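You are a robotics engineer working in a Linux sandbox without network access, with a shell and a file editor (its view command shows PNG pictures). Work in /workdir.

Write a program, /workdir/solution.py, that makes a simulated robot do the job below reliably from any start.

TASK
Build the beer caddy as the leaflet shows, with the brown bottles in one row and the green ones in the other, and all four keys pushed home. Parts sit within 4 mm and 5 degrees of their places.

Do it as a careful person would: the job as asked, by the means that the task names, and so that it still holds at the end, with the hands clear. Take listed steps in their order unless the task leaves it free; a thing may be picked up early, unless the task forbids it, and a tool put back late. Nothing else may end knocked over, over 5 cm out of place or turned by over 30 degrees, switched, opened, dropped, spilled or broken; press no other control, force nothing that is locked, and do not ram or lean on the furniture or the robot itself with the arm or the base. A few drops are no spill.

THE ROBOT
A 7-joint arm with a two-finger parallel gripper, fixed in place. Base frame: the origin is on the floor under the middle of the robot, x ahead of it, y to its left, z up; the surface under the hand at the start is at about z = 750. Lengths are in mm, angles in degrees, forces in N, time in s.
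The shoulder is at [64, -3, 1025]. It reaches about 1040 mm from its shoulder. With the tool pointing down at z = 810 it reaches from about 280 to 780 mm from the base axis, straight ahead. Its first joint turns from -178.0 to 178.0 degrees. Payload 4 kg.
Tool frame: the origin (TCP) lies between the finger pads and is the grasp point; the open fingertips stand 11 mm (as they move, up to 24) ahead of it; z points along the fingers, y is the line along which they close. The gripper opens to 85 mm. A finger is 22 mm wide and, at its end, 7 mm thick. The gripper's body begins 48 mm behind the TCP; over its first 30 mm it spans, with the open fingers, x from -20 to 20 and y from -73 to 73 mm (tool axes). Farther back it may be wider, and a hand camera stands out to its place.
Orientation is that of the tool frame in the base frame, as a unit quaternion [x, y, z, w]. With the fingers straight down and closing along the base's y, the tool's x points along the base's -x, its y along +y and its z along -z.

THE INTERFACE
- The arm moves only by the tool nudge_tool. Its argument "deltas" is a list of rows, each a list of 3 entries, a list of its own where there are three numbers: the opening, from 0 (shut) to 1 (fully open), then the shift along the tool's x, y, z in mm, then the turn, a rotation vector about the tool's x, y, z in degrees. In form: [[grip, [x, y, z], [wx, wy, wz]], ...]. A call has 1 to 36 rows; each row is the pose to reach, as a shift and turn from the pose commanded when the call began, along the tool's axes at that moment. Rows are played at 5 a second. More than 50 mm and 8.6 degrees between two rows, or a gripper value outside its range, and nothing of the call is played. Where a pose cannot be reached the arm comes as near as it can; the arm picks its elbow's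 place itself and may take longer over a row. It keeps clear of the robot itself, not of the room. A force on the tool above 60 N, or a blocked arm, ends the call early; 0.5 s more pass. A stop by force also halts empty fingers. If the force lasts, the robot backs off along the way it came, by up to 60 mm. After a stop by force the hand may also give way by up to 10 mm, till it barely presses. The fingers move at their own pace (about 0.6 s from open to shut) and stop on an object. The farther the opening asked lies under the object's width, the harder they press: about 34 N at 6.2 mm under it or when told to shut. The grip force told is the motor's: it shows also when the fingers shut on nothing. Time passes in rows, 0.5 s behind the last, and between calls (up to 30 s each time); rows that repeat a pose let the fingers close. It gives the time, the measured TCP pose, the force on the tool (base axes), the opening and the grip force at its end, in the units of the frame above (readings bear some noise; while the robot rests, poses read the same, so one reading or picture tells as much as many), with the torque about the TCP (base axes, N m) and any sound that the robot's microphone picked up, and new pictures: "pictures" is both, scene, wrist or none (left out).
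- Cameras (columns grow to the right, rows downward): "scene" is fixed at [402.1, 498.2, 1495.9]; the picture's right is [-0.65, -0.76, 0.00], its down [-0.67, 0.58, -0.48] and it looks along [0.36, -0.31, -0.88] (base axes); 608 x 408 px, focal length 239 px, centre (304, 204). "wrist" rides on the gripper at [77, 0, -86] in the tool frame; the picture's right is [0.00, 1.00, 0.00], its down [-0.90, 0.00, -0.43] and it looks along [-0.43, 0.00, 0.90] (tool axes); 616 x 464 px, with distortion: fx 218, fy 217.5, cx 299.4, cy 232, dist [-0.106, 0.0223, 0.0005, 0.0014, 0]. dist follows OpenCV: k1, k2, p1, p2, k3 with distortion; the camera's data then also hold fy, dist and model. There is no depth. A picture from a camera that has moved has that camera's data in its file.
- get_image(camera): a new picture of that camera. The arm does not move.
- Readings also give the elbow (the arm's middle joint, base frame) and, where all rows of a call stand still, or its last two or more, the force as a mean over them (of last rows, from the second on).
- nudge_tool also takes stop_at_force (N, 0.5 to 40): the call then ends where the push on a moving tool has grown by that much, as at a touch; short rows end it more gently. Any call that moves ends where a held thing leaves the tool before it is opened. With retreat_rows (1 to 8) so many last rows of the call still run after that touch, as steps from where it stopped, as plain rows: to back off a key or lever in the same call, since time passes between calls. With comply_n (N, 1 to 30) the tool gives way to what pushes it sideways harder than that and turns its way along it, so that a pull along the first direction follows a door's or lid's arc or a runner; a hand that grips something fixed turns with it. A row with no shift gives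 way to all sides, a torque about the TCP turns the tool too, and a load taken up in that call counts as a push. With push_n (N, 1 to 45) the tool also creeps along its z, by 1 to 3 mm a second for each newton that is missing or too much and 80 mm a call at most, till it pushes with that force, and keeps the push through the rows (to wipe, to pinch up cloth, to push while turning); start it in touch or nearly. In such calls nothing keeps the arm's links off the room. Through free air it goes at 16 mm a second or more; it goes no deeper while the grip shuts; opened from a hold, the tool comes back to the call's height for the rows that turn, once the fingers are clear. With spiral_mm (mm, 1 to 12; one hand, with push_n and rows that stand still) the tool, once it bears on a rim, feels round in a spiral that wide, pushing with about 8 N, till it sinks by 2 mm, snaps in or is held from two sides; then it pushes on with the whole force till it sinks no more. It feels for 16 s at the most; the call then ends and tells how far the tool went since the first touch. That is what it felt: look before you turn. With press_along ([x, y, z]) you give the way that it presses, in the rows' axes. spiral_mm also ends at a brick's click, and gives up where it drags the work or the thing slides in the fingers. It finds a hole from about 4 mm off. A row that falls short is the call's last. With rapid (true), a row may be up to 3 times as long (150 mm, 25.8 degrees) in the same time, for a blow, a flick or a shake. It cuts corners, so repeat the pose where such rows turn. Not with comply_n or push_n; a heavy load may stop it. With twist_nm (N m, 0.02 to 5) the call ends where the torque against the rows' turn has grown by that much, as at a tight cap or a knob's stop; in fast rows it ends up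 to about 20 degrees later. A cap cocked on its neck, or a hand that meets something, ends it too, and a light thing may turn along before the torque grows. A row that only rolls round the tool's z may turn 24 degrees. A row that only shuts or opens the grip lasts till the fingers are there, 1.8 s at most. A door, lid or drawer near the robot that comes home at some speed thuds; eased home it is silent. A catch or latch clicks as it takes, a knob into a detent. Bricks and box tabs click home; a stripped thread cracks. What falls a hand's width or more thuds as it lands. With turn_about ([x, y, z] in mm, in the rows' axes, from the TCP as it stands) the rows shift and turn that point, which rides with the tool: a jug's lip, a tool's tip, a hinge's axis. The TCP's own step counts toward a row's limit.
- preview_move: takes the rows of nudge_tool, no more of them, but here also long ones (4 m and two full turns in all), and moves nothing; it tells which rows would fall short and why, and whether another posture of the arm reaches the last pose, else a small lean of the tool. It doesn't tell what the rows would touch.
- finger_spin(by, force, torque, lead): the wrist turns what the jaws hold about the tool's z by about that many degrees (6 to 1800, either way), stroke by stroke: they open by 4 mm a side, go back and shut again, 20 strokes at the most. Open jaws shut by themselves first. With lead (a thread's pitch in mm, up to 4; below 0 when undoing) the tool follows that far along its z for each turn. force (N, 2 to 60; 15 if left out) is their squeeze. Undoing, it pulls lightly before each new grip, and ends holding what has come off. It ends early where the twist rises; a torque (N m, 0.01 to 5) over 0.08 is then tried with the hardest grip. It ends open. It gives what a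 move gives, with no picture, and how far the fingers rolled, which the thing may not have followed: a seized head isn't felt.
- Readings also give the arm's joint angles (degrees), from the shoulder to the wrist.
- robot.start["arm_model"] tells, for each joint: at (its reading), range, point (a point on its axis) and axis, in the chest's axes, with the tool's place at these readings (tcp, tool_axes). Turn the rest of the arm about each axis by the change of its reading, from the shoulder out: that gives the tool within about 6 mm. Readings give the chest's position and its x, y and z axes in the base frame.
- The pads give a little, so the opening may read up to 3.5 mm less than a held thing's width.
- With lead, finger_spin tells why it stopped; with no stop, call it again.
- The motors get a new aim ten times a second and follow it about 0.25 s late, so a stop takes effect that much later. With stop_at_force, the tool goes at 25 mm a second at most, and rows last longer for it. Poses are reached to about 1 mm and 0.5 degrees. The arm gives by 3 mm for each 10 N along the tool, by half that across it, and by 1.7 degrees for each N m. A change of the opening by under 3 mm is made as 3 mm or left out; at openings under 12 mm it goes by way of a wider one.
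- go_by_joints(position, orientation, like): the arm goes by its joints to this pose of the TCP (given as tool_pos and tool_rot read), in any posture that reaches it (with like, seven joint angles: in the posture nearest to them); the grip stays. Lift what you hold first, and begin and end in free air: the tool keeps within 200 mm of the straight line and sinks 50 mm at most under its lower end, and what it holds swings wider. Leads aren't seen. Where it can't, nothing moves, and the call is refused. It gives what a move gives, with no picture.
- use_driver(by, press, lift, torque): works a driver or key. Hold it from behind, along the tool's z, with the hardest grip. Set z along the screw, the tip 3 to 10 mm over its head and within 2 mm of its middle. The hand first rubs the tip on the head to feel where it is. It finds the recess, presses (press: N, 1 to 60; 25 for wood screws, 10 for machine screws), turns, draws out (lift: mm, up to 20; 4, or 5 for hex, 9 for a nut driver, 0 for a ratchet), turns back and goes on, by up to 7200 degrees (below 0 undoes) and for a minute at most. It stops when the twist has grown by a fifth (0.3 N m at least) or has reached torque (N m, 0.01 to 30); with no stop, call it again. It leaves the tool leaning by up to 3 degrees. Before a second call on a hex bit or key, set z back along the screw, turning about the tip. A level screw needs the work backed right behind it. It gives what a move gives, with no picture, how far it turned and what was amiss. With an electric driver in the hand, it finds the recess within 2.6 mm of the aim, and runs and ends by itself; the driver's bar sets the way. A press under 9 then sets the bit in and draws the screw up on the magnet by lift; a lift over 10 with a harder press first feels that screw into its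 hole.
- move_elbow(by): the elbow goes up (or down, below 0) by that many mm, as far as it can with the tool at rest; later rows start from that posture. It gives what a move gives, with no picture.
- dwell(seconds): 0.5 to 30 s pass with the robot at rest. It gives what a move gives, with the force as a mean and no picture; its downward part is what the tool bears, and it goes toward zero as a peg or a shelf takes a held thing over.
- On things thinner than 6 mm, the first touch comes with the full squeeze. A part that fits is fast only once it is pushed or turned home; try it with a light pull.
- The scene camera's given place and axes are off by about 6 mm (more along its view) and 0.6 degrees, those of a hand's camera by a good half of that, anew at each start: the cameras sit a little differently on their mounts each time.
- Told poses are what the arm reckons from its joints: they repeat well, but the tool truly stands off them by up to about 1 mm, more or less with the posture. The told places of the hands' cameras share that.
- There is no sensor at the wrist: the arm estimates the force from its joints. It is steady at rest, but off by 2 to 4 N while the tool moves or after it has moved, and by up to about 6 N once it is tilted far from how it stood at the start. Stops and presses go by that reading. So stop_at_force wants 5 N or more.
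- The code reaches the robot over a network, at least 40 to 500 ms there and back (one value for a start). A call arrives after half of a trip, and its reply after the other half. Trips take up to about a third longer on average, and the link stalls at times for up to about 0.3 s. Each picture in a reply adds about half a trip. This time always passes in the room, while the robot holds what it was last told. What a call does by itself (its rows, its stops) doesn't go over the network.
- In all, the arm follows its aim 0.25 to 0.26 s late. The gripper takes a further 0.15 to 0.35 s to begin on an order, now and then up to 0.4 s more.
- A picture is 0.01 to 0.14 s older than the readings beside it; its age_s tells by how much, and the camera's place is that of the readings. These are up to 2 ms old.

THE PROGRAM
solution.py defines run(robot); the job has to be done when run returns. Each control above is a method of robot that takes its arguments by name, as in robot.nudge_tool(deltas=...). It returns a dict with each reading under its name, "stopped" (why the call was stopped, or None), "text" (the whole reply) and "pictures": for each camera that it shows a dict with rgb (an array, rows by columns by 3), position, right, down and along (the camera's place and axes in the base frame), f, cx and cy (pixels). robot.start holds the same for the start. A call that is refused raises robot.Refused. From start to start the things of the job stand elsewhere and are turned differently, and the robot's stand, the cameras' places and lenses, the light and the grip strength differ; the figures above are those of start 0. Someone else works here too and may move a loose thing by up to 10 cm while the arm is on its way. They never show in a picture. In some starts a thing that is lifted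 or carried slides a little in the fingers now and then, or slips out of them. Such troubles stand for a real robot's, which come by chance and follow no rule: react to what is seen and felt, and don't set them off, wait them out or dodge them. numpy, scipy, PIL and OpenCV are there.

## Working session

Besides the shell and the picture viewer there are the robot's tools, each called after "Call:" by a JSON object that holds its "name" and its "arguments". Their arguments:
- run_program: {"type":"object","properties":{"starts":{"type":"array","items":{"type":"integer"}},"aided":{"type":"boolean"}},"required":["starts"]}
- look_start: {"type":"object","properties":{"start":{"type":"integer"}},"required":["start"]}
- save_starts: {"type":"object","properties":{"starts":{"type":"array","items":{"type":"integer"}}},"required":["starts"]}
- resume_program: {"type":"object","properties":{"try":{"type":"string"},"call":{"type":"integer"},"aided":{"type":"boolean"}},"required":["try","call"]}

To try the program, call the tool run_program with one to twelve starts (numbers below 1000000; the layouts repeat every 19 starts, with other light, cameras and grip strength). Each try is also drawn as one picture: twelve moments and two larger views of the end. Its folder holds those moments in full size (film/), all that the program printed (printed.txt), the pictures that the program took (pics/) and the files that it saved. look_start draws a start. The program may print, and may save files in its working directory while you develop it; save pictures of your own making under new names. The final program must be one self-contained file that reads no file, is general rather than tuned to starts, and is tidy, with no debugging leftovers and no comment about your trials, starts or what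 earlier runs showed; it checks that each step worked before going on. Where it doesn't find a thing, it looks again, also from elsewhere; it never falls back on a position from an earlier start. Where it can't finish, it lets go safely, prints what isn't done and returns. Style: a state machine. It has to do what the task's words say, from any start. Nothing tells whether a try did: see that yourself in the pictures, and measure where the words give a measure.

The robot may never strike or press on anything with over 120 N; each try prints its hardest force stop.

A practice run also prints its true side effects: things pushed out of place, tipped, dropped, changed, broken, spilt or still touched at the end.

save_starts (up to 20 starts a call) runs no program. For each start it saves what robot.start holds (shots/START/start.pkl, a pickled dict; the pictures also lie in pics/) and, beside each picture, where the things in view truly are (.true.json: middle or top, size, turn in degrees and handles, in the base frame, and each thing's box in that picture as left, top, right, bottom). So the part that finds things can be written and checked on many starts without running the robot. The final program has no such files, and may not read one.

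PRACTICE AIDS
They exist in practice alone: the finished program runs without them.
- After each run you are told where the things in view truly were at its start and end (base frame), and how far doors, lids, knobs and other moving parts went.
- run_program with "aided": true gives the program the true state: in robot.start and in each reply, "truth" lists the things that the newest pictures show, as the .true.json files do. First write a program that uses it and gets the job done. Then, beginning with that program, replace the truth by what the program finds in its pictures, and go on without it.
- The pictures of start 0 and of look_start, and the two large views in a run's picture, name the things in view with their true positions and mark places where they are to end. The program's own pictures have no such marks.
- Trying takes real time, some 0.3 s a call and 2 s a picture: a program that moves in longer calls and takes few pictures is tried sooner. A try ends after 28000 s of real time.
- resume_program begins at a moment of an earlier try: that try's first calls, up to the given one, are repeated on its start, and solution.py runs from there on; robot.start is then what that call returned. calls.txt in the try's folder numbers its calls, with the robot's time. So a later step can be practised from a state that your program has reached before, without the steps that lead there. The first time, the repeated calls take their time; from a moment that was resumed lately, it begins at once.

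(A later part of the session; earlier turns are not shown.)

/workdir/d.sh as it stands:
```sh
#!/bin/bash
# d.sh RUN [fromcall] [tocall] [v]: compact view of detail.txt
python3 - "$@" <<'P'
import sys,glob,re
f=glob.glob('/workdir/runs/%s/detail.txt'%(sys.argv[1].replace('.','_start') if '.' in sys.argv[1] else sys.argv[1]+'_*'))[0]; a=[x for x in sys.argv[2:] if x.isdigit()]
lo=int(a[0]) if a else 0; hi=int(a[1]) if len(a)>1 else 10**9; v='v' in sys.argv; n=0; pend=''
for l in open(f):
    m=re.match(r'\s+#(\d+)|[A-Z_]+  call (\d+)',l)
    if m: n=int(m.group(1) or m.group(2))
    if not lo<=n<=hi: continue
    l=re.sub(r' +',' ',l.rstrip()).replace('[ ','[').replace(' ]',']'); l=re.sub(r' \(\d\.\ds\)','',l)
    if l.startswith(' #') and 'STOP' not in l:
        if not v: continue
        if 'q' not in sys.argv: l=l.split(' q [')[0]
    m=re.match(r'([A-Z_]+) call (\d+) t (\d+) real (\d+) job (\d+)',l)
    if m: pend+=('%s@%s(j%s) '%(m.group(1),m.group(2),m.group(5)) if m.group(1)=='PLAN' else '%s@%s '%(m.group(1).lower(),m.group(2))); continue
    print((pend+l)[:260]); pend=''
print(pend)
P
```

```bash
cd /workdir; ls runs/036_start86; cp -r src src_036; for s in 86 88 89 90 91 92 93 95 97; do echo "== $s"; ./d.sh 036.$s | grep -B4 -A3 "TROUBLE" | grep -v "key pic\|stock pic" | cut -c1-215; done
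```

```text
calls.txt
detail.txt
film
film.png
log.pkl
pics
printed.txt
solution.py
st
== 86
 UNEXPECTED caddy end [529.0, -144.0, 782.0] yaw -73.0 tilt 90 off 53
 [41] hold pic 134 xzp [0.2 0. 0.1] cad [-0.3 0. -0.2 -0. 0.] sh 0.19 n 35 sup 0.59 T-est [-7.9 -68.5 -102.4] yaw 16.7 tilt 90/0.4 | T-est [0.1 -1.4 0.2]
 [42] hold pic 136 xzp [-0.1 -0. -0.1] cad [0.5 0.1 -0.2 0. 0.] sh 0.15 n 27 sup 0.58 T-est [-9.7 -62.4 -102.2] yaw 17.1 tilt 90/0.3 | T-est [-0.4 -1.5 0.2]
 [43] hold pic 138 xzp [-0.2 -0. -0.2] cad [-0.1 0. -0.1 -0. 0.] sh 0.34 n 60 sup 0.60 T-est [-10.6 -54. -101.2] yaw 17.1 tilt 90/0.4 | T-est [-0.2 -1.5 0.1]
release@138 TROUBLE the end has slipped out
recover@138 verify@140  [44] seat pic 141 d [-0.8 -1.8 0. -0.7 0.3 -0.6] cad [0.3 -0.3 -0.4 0. 0.] sh 0.27 n 59 err 0.50 T-est [4.6 54.9 -101.4] yaw 17.7 tilt 90/0.8
 [45] seat pic 146 d [-2.3 -2.1 0. -1.5 -0.4 -0.2] cad [-0.4 -0.5 0.1 0.1 0.] sh 0.24 n 230 err 0.79 T-est [2.9 55.7 -102.6] yaw 17.2 tilt 90/1.6
TROUBLE the end is not in its place
recover@146 rise@147 survey@147  [46] panel pic 163 end at [528.6 -144.5 781.6] z [0. -100. -0.] sh 0.88 n 1900 score 2.21 T-est [0.4 -0.4 0.5] yaw 18.8 tilt 90/90.2 (36.3s)
 check_panels ['end'] (45.8s)
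--
release@319 verify@321  [95] seat pic 322 d [0.4 -0.5 -0.1 0.2 -0.1 0.] cad [0.4 -0. 0.1 -0.1 0.] sh 0.75 n 36 err 0.16 T-est [-0.3 0.2 0.] yaw 1.4 tilt 0/0.2
PLAN@322(j4)  plan side: side at [437.4 -390.8 798.] tilt 0 g0 -> [0. 67.5 35.]
inspect@322 pick@322  [96] refit pic 326 side d [-0.3 -0.5 -0.1] sh 0.97 n 130 T-est [0.7 0.5 0.] yaw -0.2 tilt 0/0.0
 #331 STOP stopped in row 7: the held thing left the tool; the commande [2.1 2.2 -3.2]
TROUBLE the hand touched something
recover@331 rise@333 survey@333  UNEXPECTED caddy side [431.0, -389.0, 798.0] yaw -13.0 tilt 0 off 7
 [98] panel pic 349 side at [430.8 -389.1 799.] z [0. 0. 100.] sh 0.85 n 914 score 1.48 T-est [-0.2 -0.1 -1.] yaw -0.2 tilt 0/0.2 (13.4s)
 check_panels ['side'] (21.6s)
== 88
 plan set down the key: key at [612.8 184.1 790.] tilt 87 g124 -> [401.6 554. 761.] (32.9s)
pick@575  UNEXPECTED wedge key [604.0, 179.0, 780.0] yaw -62.0 tilt 0 off 14
 [154] refit pic 578 key d [-0. 0.2 -0.2 0.1 -0.5 0.3] sh 0.46 n 40 T-est [-0.2 10. 10.] yaw 0.9 tilt 0/88.3
TROUBLE the key is not where it was
recover@578 rise@579 survey@579  check_panels []
--
 plan set down the key: key at [612.9 183.8 790.3] tilt 89 g124 -> [401.6 554. 761.] (27.3s)
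pick@607  [161] refit pic 610 key d [0.2 0.9 0. 0.5 0.5 1.6] sh 0.46 n 39 T-est [0.3 10.4 10.6] yaw -0.7 tilt 0/89.8
carry@615  #616 STOP stopped in row 12: the held thing left the tool; the command {'heard': 'thud'} [1.5 0.5 -0.5]
TROUBLE the arm was stopped on its way
recover@616 rise@618 survey@618  UNEXPECTED wedge key [499.0, 253.0, 769.0] yaw -67.0 tilt 90 off 135
 check_panels []
== 89
 [64] slide pic 239 still y -0.9 sh 0.80 n 62 T-est [-3. -0.1 4.1] yaw 0.2 tilt 2/0.0
approach@239 align@240  UNEXPECTED caddy side [515.0, 94.0, 918.0] yaw 91.0 tilt 2 off 5
 [65] slide pic 241 still y -0.9 sh 0.81 n 62 T-est [-3.3 0.2 4.] yaw -0.2 tilt 2/0.1
 [66] hold pic 241 xzp [0.7 -0.4 0.4] cad [0.6 0.1 0.1 -0. 0.] sh 0.81 n 96 sup 0.83 T-est [-2.3 0.2 3.1] yaw -0.2 tilt 2/0.3 | T-est [0.9 -0.5 -0.1]
TROUBLE the side has slid too far in the fingers
recover@241 carry@242  UNEXPECTED caddy side [537.0, 94.0, 945.0] yaw 91.0 tilt 2 off 4
 [67] slide pic 243 still y -1.4 sh 0.79 n 62 T-est [-1.9 0.1 3.8] yaw -0.2 tilt 2/0.6
 [68] slide pic 245 still y -0.5 sh 0.86 n 62 T-est [-1.8 -0.2 2.8] yaw 0.7 tilt 11/10.0
== 90
PLAN@110(j2)  plan floor key: key at [450. 200.7 780.] tilt 0 g8 -> [115.4 0. 4.]
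pick@117  [34] refit pic 121 key d [-0.2 0.2 2.3] sh 0.81 n 71 T-est [0.4 -1.1 0.] yaw 2.7 tilt 0/0.0
 #123 STOP stopped in row 3: the force on the tool changed by as much a [0.4 1.5 0.6]
TROUBLE the hand touched something
recover@123 rise@124 survey@124  check_panels []
--
 [63] slide pic 241 SLID [-0.3 1.4 -4.9] y 0.1 sh 0.79 n 64 T-est [-0.8 -0.2 0.7] yaw -0.0 tilt 5/5.4
 [64] slide pic 243 still y 0.1 sh 0.80 n 64 T-est [-0.5 -0.4 0.5] yaw 0.0 tilt 0/0.1
approach@243 align@244  [65] slide pic 245 still y -0.0 sh 0.80 n 64 T-est [-1. -0.4 0.8] yaw 0.1 tilt 0/0.1
 [66] hold pic 245 xzp [-0.6 0.1 -0.1] cad [-0.1 0.9 -0.2 0.4 0.] sh 0.81 n 99 sup 0.77 T-est [-1.6 -0.4 1.2] yaw 0.1 tilt 0/0.2 | T-est [-0. -0.5 0.2]
TROUBLE the side has slid too far in the fingers
recover@245 carry@246  [67] slide pic 247 still y 0.1 sh 0.80 n 64 T-est [-1.5 -0.7 0.8] yaw 0.0 tilt 0/0.2
 [68] slide pic 250 still y 0.2 sh 0.81 n 64 T-est [-1.1 -0.5 1.1] yaw 0.5 tilt 2/1.7
 [69] slide pic 252 still y -0.2 sh 0.80 n 64 T-est [-0.9 -0.4 1.2] yaw -0.1 tilt 0/0.3
--
release@730 examine@732 PLAN@732(j18)  plan handle key: key at [380.1 575. 757.] tilt 90 g16 -> [-115.4 0. 232.]
pick@738  UNEXPECTED wedge key [355.0, 513.0, 757.0] yaw -168.0 tilt 90 off 66
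 [195] refit pic 741 key d [-0. -0. 0.] sh 0.00 n 0 T-est [0. -56.3 34.8] yaw -25.1 tilt 90/90.0
TROUBLE the key is not where it was
recover@741 rise@742 survey@742  check_panels []
== 91
 plan set down the key: key at [429.3 242.9 772.] tilt 0 g2 -> [330. -525. 750.]
pick@542  [146] refit pic 545 key d [-0.2 -1.8 3.6] sh 0.87 n 73 T-est [1.9 0.4 0.] yaw 0.4 tilt 0/0.0
carry@550  #553 STOP stopped in row 5: the held thing left the tool; the commande {'heard': 'thud'} [-0.1 0.3 0.]
TROUBLE the arm was stopped on its way
recover@553 rise@555 survey@555  UNEXPECTED wedge key [356.0, -259.0, 769.0] yaw 55.0 tilt 90 off 224
 check_panels []
== 92
release@208 verify@210  [53] seat pic 211 d [0.7 -0.8 -0.2 0. -0.1 -0.] cad [-0.7 0.2 0.3 0. 0.] sh 0.74 n 35 err 0.26 T-est [0.6 -1.2 -0.1] yaw -0.5 tilt 0/0.2
PLAN@211(j4)  plan side: side at [599.3 -319.9 798.] tilt 0 g0 -> [0. 67.5 35.]
inspect@211 pick@211  [54] refit pic 215 side d [-0.3 -0.7 -0.1] sh 0.98 n 130 T-est [0.7 -0.5 0.] yaw 0.3 tilt 0/0.0
carry@220  #221 STOP stopped in row 5: the held thing left the tool; the commande [-1.2 -1.1 0.8]
TROUBLE the arm was stopped on its way
recover@221 rise@223 survey@223  UNEXPECTED caddy side [566.0, -347.0, 811.0] yaw 5.0 tilt 31 off 43
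 [56] panel pic 239 side at [564.8 -346.6 811.2] z [-0. -50. 87.] sh 0.80 n 1087 score 1.47 T-est [-1.2 0.5 0.1] yaw 0.1 tilt 31/30.0 (59.2s)
 check_panels ['side'] (68.2s)
--
examine@239  [61] panel pic 247 side at [565. -346.7 810.8] z [0. -50. 86.] sh 0.82 n 2051 score 2.10 T-est [-1. 0.2 0.4] yaw 0.2 tilt 31/30.2 (10.7s)
PLAN@247(j4)  plan put back the side: side at [565. -346.7 810.8] tilt 30 g34 -> [606.6 -407.8 758.]
inspect@247 pick@247  [62] refit pic 252 side d [0.1 -0.9 -0.3 -0.3 0.2 -0.2] sh 0.74 n 168 T-est [-1. -0.7 0.2] yaw 0.4 tilt 31/29.9
 #257 STOP stopped in row 7: the held thing left the tool; the commande [-0.4 -0.9 0.7]
TROUBLE the hand touched something
recover@257 rise@259 survey@259  UNEXPECTED caddy side [547.0, -346.0, 807.0] yaw 2.0 tilt 32 off 22
 [64] panel pic 275 side at [546.3 -345.6 806.8] z [9. 51. 85.] sh 0.81 n 1031 score 1.46 T-est [0.7 -0.3 0.3] yaw 0.5 tilt 32/31.5 (13.4s)
 check_panels ['side'] (23.5s)
== 93
release@167 examine@169 PLAN@169(j3)  plan floor key: key at [654.8 -24.7 772.] tilt 0 g8 -> [-115.4 0. 4.]
pick@175  [48] refit pic 179 key d [0.4 0.4 1.9] sh 0.80 n 70 T-est [-0.3 0.3 0.] yaw 0.7 tilt 0/0.0
 #184 STOP stopped in row 6: the held thing left the tool; the commande [2.1 0.2 -1.6]
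TROUBLE the hand touched something
recover@184 rise@186 survey@186  UNEXPECTED wedge key [656.0, -2.0, 757.0] yaw 88.0 tilt 90 off 26
 check_panels []
== 95
 site (array([520. , 100.4]), 80)
PLAN@27(j0)  plan slide the floor: floor at [512. 130.8 763.] tilt 0 g21 -> [520. 100.4 750.]
inspect@27 pick@27  UNEXPECTED caddy floor [540.0, 68.0, 763.0] yaw 24.0 tilt 0 off 69
 [5] refit pic 30 floor d [0.4 -2.8 -0.9] sh 0.39 n 137 T-est [0.5 -66.1 0.] yaw -0.3 tilt 0/0.0
TROUBLE the floor is not where it was
recover@30 rise@31 survey@31  check_panels [] (10.7s)
== 97
insert@444 seat@445  touch beyond 1.5
release@449 examine@451 PLAN@451(j11)  plan set down the brown bottle: brown bottle at [630.1 -125. 777.6] tilt 90 g5 -> [380. 500. 750.]
inspect@451  UNEXPECTED amber ale bottle [613.0, -123.0, 778.0] yaw 169.0 tilt 90 off 17
 [121] refit pic 457 brown bottle d [0.9 -1.7 3.2 -0.7 0.1 -1.] sh 0.18 n 49 T-est [-2.8 -18.4 -0.1] yaw - tilt 90/90.7
TROUBLE the brown bottle is not where it was
recover@457 rise@458 survey@458  check_panels []
```

```bash
cd /workdir && ls && cat mk.sh && wc -l src/*.py && python3 -m pyflakes src/h_job.py 2>&1 | head -3; ./mk.sh && python3 -m pyflakes solution.py; awk 'length>120' solution.py | wc -l
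```

```text
cal.pkl
collect.py
colours.pkl
d.sh
dbg.py
dev.py
dr.py
drop.py
e1.py
e10.py
e2.py
e3.py
e4.py
e5.py
e6.py
e7.py
e8.py
e9.py
ed.py
fl.py
geo.py
gt0.pkl
gt1.pkl
hl.py
holds.py
hs.pkl
hs.py
keycols.pkl
lib0.py
mk.sh
mkd.sh
mkhs.py
mont.py
mount0.npy
o1.txt
o2.txt
pics
rs.sh
runs
shots
show.py
sl1.py
sl2.py
slides.pkl
so.py
solution.py
sq.py
sq2.py
src
src_025
src_026
src_027
src_028
src_031
src_033
src_036
st.py
start0
sv
t.sh
t1.py
t10.py
t11.py
t12.py
t13.py
t14.py
t15.py
t16.py
t17.py
t18.py
t19.py
t2.py
t20.py
t21.py
t22.py
t23.py
t24.py
t25.py
t26.py
t27.py
t28.py
t29.py
t3.py
t30.py
t31.py
t32.py
t33.py
t34.py
t35.py
t36.py
t37.py
t38.py
t39.py
t4.py
t40.py
t41.pkl
t41.py
t42.py
t43.py
t44.py
t45.py
t46.py
t47.py
t48.py
t49.py
t5.py
t50.py
t51.py
t51_0.pkl
t51_1.pkl
t52.py
t53.py
t54.py
t55.py
t56.py
t57.py
t58.py
t59.py
t6.py
t60.py
t61.py
t62.py
t63.py
t64.py
t65.py
t66.py
t67.py
t68.py
t69.py
t7.py
t70.py
t71.py
t72.py
t73.py
t74.py
t75.py
t76.py
t77.py
t8.py
t9.py
up.py
v
worlds.pkl
xp.py
#!/bin/bash
# mk.sh [extra files] -> solution.py
cd /workdir; cat src/*.py "$@" > solution.py; python3 -m pyflakes solution.py 2>/dev/null; python3 -c "import ast;ast.parse(open('solution.py').read())"; wc -l solution.py
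   230 src/a_geom.py
    97 src/b_parts.py
   276 src/c_view.py
   221 src/d_kinds.py
   637 src/e_find.py
   155 src/f_arm.py
   541 src/g_plan.py
   568 src/h_job.py
  2725 total
python3.13: No module named pyflakes
2725 solution.py
58
python3.13: No module named pyflakes
```

```bash
cd /workdir && cat src/h_job.py
```

```text
# ---------------------------------------------------------------- the job

SURVEY = [hand_pose(point, heading) for point, heading in (
    ((430, -280, 1130), -125), ((450, 0, 1130), -90), ((430, 330, 1130), -50), ((430, 470, 1110), -75),
    ((540, 330, 1080), 205), ((600, 60, 1080), 180), ((470, 180, 1130), 105), ((470, -150, 1130), 75))]
LOOKOUT = 1130.0
HEADROOM = Shape([box((230, 1100), (-750, 750), (TABLE, TABLE + 280))])
CLOSE_BY = (200, 250, 310, 380)
PATIENCE = 12
END_PLAY = 4.0
GUIDING_OPENING = 8.0


class Trouble(Exception):
    """Something did not go as planned."""


class Job:
    """The state machine. Each state is a method that returns the next state, or None at the end."""

    def __init__(self, robot):
        self.arm, self.world, self.jobs = Arm(robot), World(), leaflet_jobs()
        self.done = 0
        self.transfer = self.last = self.steps = self.held = self.sighting = None
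        self.way_out, self.shunned, self.troubles, self.moves = [], [], 0, 0

    def run(self, state):
        while state:
            try:
                state = state()
            except Exception as trouble:
                print("Trouble:", trouble)
                self.troubles += 1
                state = self.recover if self.troubles < PATIENCE + 3 else None
        if self.done < len(self.jobs):
            print("Not done:", ", ".join(job[0].title for job in self.jobs[self.done:]))

    # ------------------------------------------------------------ moving and looking

    def stages(self, goal, space=None):
        """A free way to a pose: rows, each lot with its options."""
        arm, load, table, carried = self.arm, None, None, []
        if self.held is not None:
            carried = [self.transfer.thing]
            load = carry(self.held, carried[0].shape.surface)
            table = self.world.table if carried[0].kind in SLATS + (end_kind,) else None
        self.way_out = []
        found = route(arm.aim, arm.roll, goal, space or Space(self.world.bodies(carried)), int(round(arm.width)), load, table)
        if found is None:
            raise Trouble("there is no free way")
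        return [(rows, options) for rows, options in zip(found, ({}, {"stop_at_force": 20})) if rows]

    def drive(self, rows, options):
        for lot in np.array_split(rows, len(rows) // 20 + 1):
            if not self.arm.play([*lot, lot[-1]], free=True, **options):
                raise Trouble("the arm was stopped on its way")
            self.arm.lift_elbow()

    def travel(self, goal, space=None):
        for stage in self.stages(goal, space):
            self.drive(*stage)

    def guarded(self, *goals, step=8.0, force=12.0):
        if not self.arm.move(*goals, step=step, stop_at_force=force, free=True):
            raise Trouble("the hand touched something")

    def look_at(self, thing, count, distances, earlier=()):
        views = list(earlier)
        for _ in range(count):
            goal = viewpoint(self.world, self.arm, thing, views, distances)
            if goal is not None:
                self.travel(goal)
                views.append(self.arm.view())
        return views

    def way(self):
        """The tool's poses that take the held part along its step."""
        transfer, world = self.transfer, self.world
        return [T @ transfer.put @ inv(self.held) for T in transfer.step.placed(world.floor.pose, world.sway)]

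    def heading(self):
        """The direction of the step's last leg."""
        gate, end = self.way()[-2:]
        return (end - gate)[:3, 3] / norm((end - gate)[:3, 3])

    def short_of(self, goal, along):
        return (goal[:3, 3] - self.arm.pose[:3, 3]) @ along

    def touch(self, goal, along, force=7.0):
        """Goes to a pose and a little beyond, till something bears the tool. Returns how far beyond that was."""
        push = self.arm.give(force * along)
        for count in (1, 2, 3):
            aim = shift(*count * push) @ goal
            if not self.arm.move(aim, step=3, stop_at_force=force + 9) or self.short_of(aim, along) > 0.45 * push @ along:
                break
        return -self.short_of(goal, along)

    def confirm(self, thing, found, pose):
        """Takes a part's pose from a close look. If that doesn't show it, the robot takes stock anew, once a spot."""
        if found:
            thing.pose = pose
        elif not self.world.doubted(thing.middle):
            self.world.doubts.append(thing.middle)
            self.shunned = [entry for entry in self.shunned if entry[0] is not thing]
            raise Trouble("the " + thing.kind.name + " is not where it was")

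    def holding(self):
        return self.held is not None and self.arm.width > 2

    def sight(self, view):
        transfer = self.transfer
        self.sighting = Sighting(view, transfer.thing.kind, self.held, transfer.grasp.width, self.world.bodies([transfer.thing]))

    def follow_slide(self, view):
        """Allows for a slide of the part in the fingers, and tells whether there was one."""
        transfer = self.transfer
        change, slid, share = self.sighting.follow(view)
        if share < 0.2 and transfer.step.seat is not None:
            raise Trouble("the " + transfer.thing.kind.name + " has moved in the fingers")
        self.held = change @ self.held
        if share < 0.62 and transfer.grasp.rough and transfer.thing.kind in SLATS:
            fit = fit_swing(view, self.world, transfer.thing, self.held, self.sighting.pivot)
            if fit.share > share + 0.3:
                self.held, slid = fit.held, True
                self.sight(view)
        return slid

    def check_hold(self):
        """A part that has slid so far that the hand can't take it to its seat has to be put back."""
        world, transfer = self.world, self.transfer
        grasp = copy.copy(transfer.grasp)
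        grasp.hold = inv(self.held)
        if transfer.step.seat is not None and norm(unscrew(self.held @ transfer.grasp.hold)) > 3:
            way = chain(transfer.step.placed(world.floor.pose, world.sway)[-3:], 16)
            if best_hold(transfer.thing.kind, way, grasp, Space(world.bodies([transfer.thing])), [transfer.put], 0.1)[1] is None:
                transfer.attempts = max(transfer.attempts, 1)
                raise Trouble("the " + transfer.thing.kind.name + " has slid too far in the fingers")

    def measure_hold(self, view, leeway=1.0, pushes=()):
        """Measures just where the part sits in the fingers, and where the caddy is."""
        world = self.world
        fit = fit_hold(view, world, self.transfer.thing, self.held, leeway, pushes)
        if self.transfer.step.seat is not None:
            if fit.support < 0.35:
                raise Trouble("the caddy is not where it was")
            world.set_caddy(fit.caddy, fit.sway)
        return fit.held

    # ------------------------------------------------------------ states: finding things

    def rise(self):
        """Brings the arm into its usual posture, high over the table."""
        arm = self.arm
        if self.world.floor is None or arm.twisted():
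            arm.move(raised(arm.aim, max(0.0, LOOKOUT - arm.aim[2, 3])), stop_at_force=15, free=True)
        if arm.twisted():
            arm.untwist(LOOKOUT)
        return self.survey

    def survey(self):
        """Looks over the whole table; after repeated troubles, from other places each time."""
        world, views, chance = self.world, [], np.random.default_rng(self.troubles)
        for goal in sorted((SURVEY, SURVEY[::-1]), key=lambda poses: abs(posture(poses[0])[1] - self.arm.roll))[0]:
            other = shift(*chance.uniform(-70, 70, 2)) @ goal @ turn(z=chance.uniform(-40, 40))
            goal = other if self.troubles > 1 and reach_room([other]) > 8 else goal
            self.travel(goal, Space([(HEADROOM, np.eye(4))]) if world.floor is None else None)
            views.append(self.arm.view())
        if world.floor is None:
            balance(views)
            floor = spot_floor(Chart(views))
            floor = None if floor is None else calibrate(views, floor, (9, 6, 4, 3, 2, 2))
            if floor is None:
                raise Trouble("the caddy's floor is not to be seen")
            chart = Chart(views)
            world.rack, world.tray = find_rack(chart), find_tray(chart)
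            if world.rack is None or world.tray is None:
                raise Trouble("the rack or the tray is not to be seen")
            world.leaflet, world.table = find_leaflet(chart), find_table(chart)
            world.floor = Thing(floor_kind, floor)
            world.floor.seat = np.eye(4)
            world.things = [world.floor, Thing(handle_kind, world.tray @ HANDLE_REST)]
            world.things += [Thing(kind, world.rack @ T) for kind, T in RACK_SLOTS]
        chart = Chart(views)
        if not locate_caddy(chart, world):
            raise Trouble("the caddy is not to be seen")
        strays = [] if world.site is None else check_panels(views, world, self.transfer and self.transfer.thing)
        take_stock(chart, world)
        for handle in world.built(handle_kind):
            world.set_caddy(world.floor.pose, world.sway + fit_seat(views, world, handle, np.eye(3)[0]).values[0])
        last = self.last
        if last and last.thing.kind is long_kind and last.retakes < 4 and abs(fit_seat(views, world, last.thing, -UP).values[3]) > 5:
            self.transfer, self.last, self.done = last, None, self.done - 1
            return self.verify
        return functools.partial(self.calibrate, views) if world.site is None else functools.partial(self.examine, strays, views)

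    def examine(self, strays, overview=()):
        """Panels that have strayed get a closer look from several sides."""
        for thing in strays:
            fit = find_panel([*overview, *self.look_at(thing, 3, (280, 330, 400))], self.world, thing)
            thing.pose = fit.pose
            self.confirm(thing, fit.score > (0.9 if overview else 0.5), fit.pose)
        return self.plan

    def calibrate(self, views):
        world = self.world
        views = self.look_at(world.floor, 4, (230, 280, 330)) + views
        floor = calibrate(views, world.floor.pose, (3, 2, 2), world.bodies([world.floor]))
        if floor is None:
            raise Trouble("the caddy's floor is not where it was")
        world.set_caddy(floor)
        world.site = choose_site(world, self.jobs)
        if world.site is None:
            raise Trouble("there is no room to build in")
        return self.plan

    # ------------------------------------------------------------ states: moving one part

    def plan(self):
        world, floor = self.world, self.world.floor
        self.moves += 1
        if self.done == len(self.jobs) or self.moves > 2 * PATIENCE:
            return self.finish
        slides, in_the_way = floor_slides(world) if world.astray() else ([], [])
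        in_the_way += within(WORK_ZONE, world.site, world.small()) if self.done < 4 else []
        if in_the_way:
            things, self.steps = in_the_way[:1], aside_steps(world, in_the_way[0])
        elif slides:
            things, self.steps = [floor], slides
        else:
            self.steps = self.jobs[self.done]
            things = world.loose(self.steps[0].kind)
            if self.steps[0].kind is handle_kind and not things:
                things = world.built(handle_kind)
                self.steps = [step for step in self.steps if step.way[0][0, 3] * things[0].seat[0, 3] > 0]
        self.transfer = plan_transfer(world, things, self.steps, self.shunned)
        return self.inspect if self.transfer else functools.partial(self.make_room, things)

    def make_room(self, things):
        """None of the parts can be taken. A key or bottle beside one is moved away, or it is pushed into the open."""
        world, arm = self.world, self.arm
        things, self.shunned = [t for t in things if t.seat is None and not self.shunned], []
        for thing in things:
            for other in within(thing.shape, thing.pose, [t for t in world.small() if t not in things], 30):
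                self.steps = aside_steps(world, other)
                self.transfer = plan_transfer(world, [other], self.steps)
                if self.transfer:
                    return self.inspect
            push = plan_push(world, thing) if thing.strayed or thing.kind is key_kind else None
            if push:
                (behind, start, end), offset = push
                self.travel(behind)
                self.way_out = [start, behind]
                arm.grip(0)
                self.guarded(start, force=10)
                arm.move(end, step=4, stop_at_force=10)
                arm.move(shift(*-4 * offset / norm(offset)) @ arm.aim @ shift(z=-STANDOFF), step=8, stop_at_force=15, free=True)
                arm.grip(16)
                thing.pose = shift(*offset) @ thing.pose
                return functools.partial(self.examine, [thing]) if thing.strayed else self.survey
        raise Trouble("there is no way to go on with the " + self.jobs[self.done][0].title)

    def inspect(self):
        """Keys and lying bottles get a closer look from two sides."""
        world, thing = self.world, self.transfer.thing
        if thing.kind is key_kind or thing.kind in BOTTLES and tilt_of(thing.pose) > 45:
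            views, before = self.look_at(thing, 2, CLOSE_BY), thing.pose
            if thing.kind is key_kind:
                score, pose = fit_key(views, world, carry(before, KEY_HEAD))
                if score < 0.7:
                    score, pose = fit_key(self.look_at(thing, 2, CLOSE_BY, views), world, carry(before, KEY_HEAD))
                self.confirm(thing, score > 0.3, pose)
            else:
                fit = refit(views, world, thing)
                self.confirm(thing, fit.found, fit.pose)
            thing.pose = min((thing.pose @ spin for spin in thing.kind.symmetries), key=lambda T: norm(unscrew(inv(before) @ T)[3:]))
            if norm(carry(thing.pose, thing.shape.corners) - carry(before, thing.shape.corners)).max() > 1.5:
                self.transfer = plan_transfer(world, [thing], self.steps, self.shunned)
                if self.transfer is None:
                    return self.plan
        return self.pick

    def pick(self):
        arm, transfer = self.arm, self.transfer
        thing, grasp = transfer.thing, transfer.grasp
        self.shunned.append((thing, grasp))
        self.travel(thing.pose @ transfer.take @ grasp.hold @ shift(z=-STANDOFF))
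        if not transfer.retakes:
            fit = refit([arm.view()], self.world, thing)
            self.confirm(thing, fit.found, fit.pose)
            transfer.home = thing.pose @ transfer.take
        goal = thing.pose @ transfer.take @ grasp.hold
        self.way_out = [goal, goal @ shift(z=-STANDOFF)]
        arm.move(self.way_out[-1], opening=grasp.opening, free=True)
        self.guarded(goal @ shift(z=-12), goal, force=10)
        arm.grip(0)
        if arm.width < 2 or abs(arm.width + 1 - grasp.width) > (7 if grasp.rough else 3.5):
            self.world.doubts.append(thing.middle)
            raise Trouble("the fingers missed the " + thing.kind.name)
        self.shunned.pop()
        if thing.kind is handle_kind:
            thing.seat, self.world.sway = None, 0.0
        error = unscrew(inv(arm.pose) @ goal)
        self.held = screw(error * (1, 0, 1, 0, 1, 0)) @ inv(grasp.hold)
        self.sight(arm.view())
        self.held = self.sighting.play @ self.held
        if transfer.exit is None:
            self.way_out = self.way()[::-1]
            return self.seat
        self.way_out = [arm.aim] + [move @ arm.aim for move in transfer.exit]
        self.guarded(*self.way_out[1:], force=25)
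        return self.approach if transfer.step.joined else self.carry if grasp.carried is grasp else self.hang

    def hang(self):
        """Finds how far an end has swung that was lifted by its taper. The hand turns till the camera sees its face."""
        arm, transfer, hinge = self.arm, self.transfer, self.sighting.pivot
        turned = [arm.aim @ hinge @ turn(y=angle) @ inv(hinge) for angle in range(-48, 49, 4)]
        self.guarded(min([arm.aim] + [T for T in turned if reach_room([arm.aim, T], arm.roll) > 5],
                         key=lambda T: abs(carry(T, EYE)[2] - T[2, 3] - 70)))
        view = arm.view()
        self.held = fit_swing(view, self.world, transfer.thing, self.held, hinge).held
        self.sight(view)
        return self.carry

    def carry(self):
        """Looks after each stage of the way whether the part has slid, and if so plans the rest anew."""
        if self.transfer.attempts:
            self.follow_slide(self.arm.view())
        stages = self.stages(self.way()[0])
        for _ in range(5):
            self.drive(*stages.pop(0))
            if not (stages and self.transfer.thing.kind is key_kind) and self.follow_slide(self.arm.view()):
                stages = self.stages(self.way()[0])
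            if not stages:
                break
        return self.approach

    def approach(self):
        self.way_out = self.way()[::-1]
        self.guarded(*self.way()[:-2], force=15)
        return self.align

    def align(self):
        for _ in range(4):
            view = self.arm.view()
            self.follow_slide(view)
            self.held = self.measure_hold(view)
            goal = self.way()[-3]
            if norm(unscrew(inv(self.arm.pose) @ goal) * (1, 1, 1, 2, 2, 2)) < 3:
                break
            self.guarded(goal, step=4)
        self.check_hold()
        return self.insert

    def insert(self):
        arm, step = self.arm, self.transfer.step
        self.way_out = self.way()[::-1]
        if step.kind is end_kind and step.seat is not None:
            gate = self.way()[-2]
            self.guarded(raised(gate, 11), step=4)
            self.held = inv(gate) @ raised(gate @ self.held, self.touch(gate, -UP))
        arm.move(self.way()[-2], step=4, stop_at_force=14, free=step.kind is not end_kind)
        for entry in step.entries:
            self.enter(self.heading(), entry)
        return self.seat

    def seat(self):
        """Takes the part the rest of its way. One that binds there is let go, as it would lift the caddy if pulled."""
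        world, step = self.world, self.transfer.step
        end, along = self.way()[-1], self.heading()
        if step.seat is None:
            if self.set_down(along, ()) > 16:
                raise Trouble("something is in the way")
        elif step.kind is end_kind:
            self.push_end(along)
        elif step.kind is handle_kind:
            self.guarded(shift(*END_PLAY * along) @ end, end, step=4, force=9)
        elif step.kind is short_kind:
            self.arm.move(end, step=3, stop_at_force=12, free=True)
        else:
            self.set_down(along, (18, 30) if step.kind is key_kind or self.transfer.retakes else ())
            if step.kind is key_kind and world.built(handle_kind) and self.done == len(self.jobs) - 2:
                self.centre_handle()
        return self.release

    def enter(self, along, entry):
        """Takes the part past a rim. While it catches, the robot looks again and feels round in wider circles.
        The handle is pushed lightly and far, as the ends lean and the whole caddy slides."""
        arm, step = self.arm, self.transfer.step
        force, depth = (7, 12) if step.kind is handle_kind and step.seat is not None else (14, 6)
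        u = np.cross(along, (0.6, 0.8, 0.0) if abs(along[2]) > 0.5 else UP)
        u, v = u / norm(u), np.cross(along, u / norm(u))
        depths = np.arange(entry + 2.0, max(entry - depth - 0.1, 0.9), -1.0)
        for radius in np.array([0.0, 1.2, -2.2, 3.2]) * (-1.6 if self.transfer.attempts % 2 else 1):
            end = self.way()[-1]
            if not arm.move(shift(*-(entry + 3) * along) @ end, step=5, stop_at_force=force):
                raise Trouble("the part is stuck")
            rows = [shift(*-depth * along + radius * (i < 9) * (np.cos(1.4 * i) * u + np.sin(1.4 * i) * v)) @ end
                    for i, depth in enumerate(depths)]
            inside = shift(*-depths[-1] * along) @ end
            if arm.play(rows + [inside], stop_at_force=force) and self.short_of(inside, along) < 1.8:
                return
            if not self.holding():
                break
            arm.move(shift(*-(entry + 5) * along) @ end, step=4, free=True)
            self.held = self.measure_hold(arm.view(), 0.5, (4, -4, 8, -8))
        raise Trouble("the part does not go in")

    def set_down(self, along, pushes):
        """Lowers the part till it is borne, then pushes with each of some forces while it is short of its place.
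        Returns how far short it has stopped."""
        arm, end = self.arm, self.way()[-1]
        if arm.move(shift(*-5 * along) @ end, step=4, stop_at_force=12):
            self.touch(end, along)
        for force in pushes:
            if self.short_of(end, along) > 2:
                self.touch(end, along, force)
        short = self.short_of(end, along)
        self.held = inv(end) @ shift(*short * along) @ end @ self.held
        arm.move(self.way()[-1])
        return short

    def push_end(self, along):
        """Slides an end home in short pushes, and looks each time how far the floor has given way. Where it binds,
        the fingers let it settle on the table."""
        arm, floor = self.arm, self.world.floor
        start, gap = floor.middle, self.short_of(self.way()[-1], along)
        for _ in range(12):
            arm.move(shift(*min(2.5, 8 - gap) * along) @ self.way()[-1], step=4, stop_at_force=16)
            self.measure_hold(arm.view(), 0.5, (4, -4, 8, -8))
            before, gap = gap, self.short_of(self.way()[-1], along)
            if gap < 0.6 or norm(floor.middle - start) > 15:
                break
            if gap > before - min(4, before / 2):
                arm.grip(self.transfer.grasp.width + 6)
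                arm.grip(0)

    def centre_handle(self):
        """Pushes the handle by its first key, till that bears on the end and the other hole is free."""
        world = self.world
        if abs(world.sway) > 0.8:
            inward = -np.sign(self.transfer.step.seat[0, 3]) * world.floor.pose[:3, 0]
            world.set_caddy(world.floor.pose, 0.0)
            self.arm.move(shift(*END_PLAY * inward) @ self.way()[-1], step=2, stop_at_force=8)
            self.arm.move(self.way()[-1], step=2)

    def release(self):
        """The long divider is wobbly in its groove, so the fingers guide it as they leave."""
        arm, transfer = self.arm, self.transfer
        thing, step = transfer.thing, transfer.step
        if not self.holding():
            raise Trouble("the " + thing.kind.name + " has slipped out")
        arm.grip(max(transfer.grasp.opening, 16))
        if step.kind is long_kind and step.seat is not None:
            arm.grip(GUIDING_OPENING)
        if step.seat is None:
            aside = (arm.pose @ self.held - step.way[-1] @ transfer.put)[:2, 3]
            thing.pose, thing.strayed = shift(*aside) @ step.rest @ transfer.put, thing in self.world.panels()
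        else:
            thing.seat = step.seat
            self.world.set_caddy(self.world.floor.pose)
        self.held, self.way_out = None, []
        arm.move(arm.aim @ shift(z=-STANDOFF), step=8, stop_at_force=15, free=True)
        if step.seat is not None:
            return self.verify
        return self.survey if transfer.attempts else functools.partial(self.examine, [thing] * thing.strayed)

    def verify(self):
        """Looks whether the part is in its seat, in doubt from more sides. One that is short of it is pushed on,
        and else put in again."""
        world, transfer = self.world, self.transfer
        thing, step = transfer.thing, transfer.step
        views = [self.arm.view()]
        fit = fit_seat(views, world, thing, step.along)
        if fit.error > 0.55 or fit.share < 0.55 or fit.count < 20:
            views = self.look_at(thing, 2, (260, 330, 400), views)
            fit = fit_seat(views, world, thing, step.along)
        if fit.share < 0.25:
            thing.seat = None
            raise Trouble("the " + thing.kind.name + " is not in its place")
        world.set_caddy(fit.caddy, world.sway + fit.values[0] if thing.kind is handle_kind else fit.sway)
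        if thing.kind is long_kind and abs(fit.values[3]) > 5 and transfer.retakes < 4:
            thing.pose = fit.pose
            transfer.retakes += 1
            return self.straighten
        if fit.error > 0.9 and transfer.retakes < 3:
            gate, end = step.placed(world.floor.pose, world.sway)[-2:]
            in_line = norm(np.cross(fit.values[:3], step.along)) < 3 and norm(fit.values[3:6]) < 8
            thing.seat, thing.pose, transfer.take = None, fit.pose, transfer.put
            transfer.exit = None if in_line and transfer.retakes != 1 else [shift(*(gate - end)[:3, 3])]
            transfer.retakes += 1
            return self.pick
        if thing.kind is handle_kind:
            self.jobs[-2:] = sorted(self.jobs[-2:], key=lambda job: -job[0].seat[0, 3] * world.sway)
        self.done += 1
        self.troubles, self.moves, self.shunned, self.last = 0, 0, [], transfer
        return self.plan

    def straighten(self):
        """Stands up the long divider, which has tipped over in its groove. The hand leans away from the side."""
        arm, transfer, caddy = self.arm, self.transfer, self.world.floor.pose
        side = np.sign(carry(inv(caddy), transfer.thing.middle)[1])
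        upright = caddy @ transfer.step.seat @ transfer.put @ transfer.grasp.hold
        beside = caddy @ shift(0, 20 * side, 68) @ turn(x=10 * side) @ shift(z=-62) @ inv(caddy) @ upright
        self.travel(beside @ shift(z=-30))
        self.way_out = [upright, beside, beside @ shift(z=-30)]
        arm.grip(34)
        self.guarded(beside, upright, step=5)
        arm.grip(0)
        self.held = inv(transfer.grasp.hold)
        return self.release

    # ------------------------------------------------------------ states: troubles, and the end

    def recover(self):
        """Backs out. A part that is still held is tried once more, then put back; else the robot takes stock anew."""
        arm, transfer = self.arm, self.transfer
        way_out, self.way_out = chain(self.way_out or [arm.aim, raised(arm.aim, 15)], 5), []
        dropped_in = False
        if not self.holding():
            if self.held is not None and transfer.step.seat is not None:
                dropped_in = norm((arm.pose - self.way()[-1])[:2, 3]) < 15
                way_out = chain([arm.aim, arm.aim @ shift(z=-STANDOFF)], 5) if dropped_in else way_out
            if self.held is not None and transfer.thing in self.world.panels():
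                transfer.thing.pose, transfer.thing.strayed = self.world.lowered(transfer.thing.shape, arm.pose @ self.held), True
            self.held = None
            if arm.opening == 0 and transfer:
                arm.grip(max(transfer.grasp.opening, 16))
        nearest = np.argmin([norm((T - arm.pose)[:3, 3]) for T in way_out])
        arm.move(*way_out[nearest:], step=6, stop_at_force=30, free=True)
        if dropped_in:
            transfer.thing.seat = transfer.step.seat
            self.world.set_caddy(self.world.floor.pose)
            return self.verify
        if not self.holding():
            self.held = None
            return self.rise if self.troubles < PATIENCE else self.finish
        if transfer.step.joined:
            transfer.thing.seat = transfer.origin
            return self.let_go
        transfer.attempts += 1
        if transfer.attempts > 4 or self.troubles > PATIENCE:
            return self.let_go
        if transfer.attempts == 2:
            self.shunned += [(transfer.thing, transfer.grasp)] * (self.troubles > 3)
            transfer.step, transfer.put = return_step(transfer.thing.kind, transfer.home), np.eye(4)
        return self.carry

    def let_go(self):
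        """Lowers a part that can't be put anywhere till something bears it, and opens."""
        arm = self.arm
        if not self.transfer.step.joined:
            arm.move(raised(arm.aim, TABLE - arm.aim[2, 3]), step=5, stop_at_force=8)
        arm.grip(max(self.transfer.grasp.opening, 16))
        self.transfer.thing.pose, self.held = arm.pose @ self.held, None
        arm.move(arm.aim @ shift(z=-STANDOFF), step=8, stop_at_force=15, free=True)
        return self.rise if self.troubles < PATIENCE else self.finish

    def finish(self):
        self.troubles = PATIENCE + 2
        self.travel(SURVEY[1])
        return None


def run(robot):
    job = Job(robot)
    job.run(job.rise)
```

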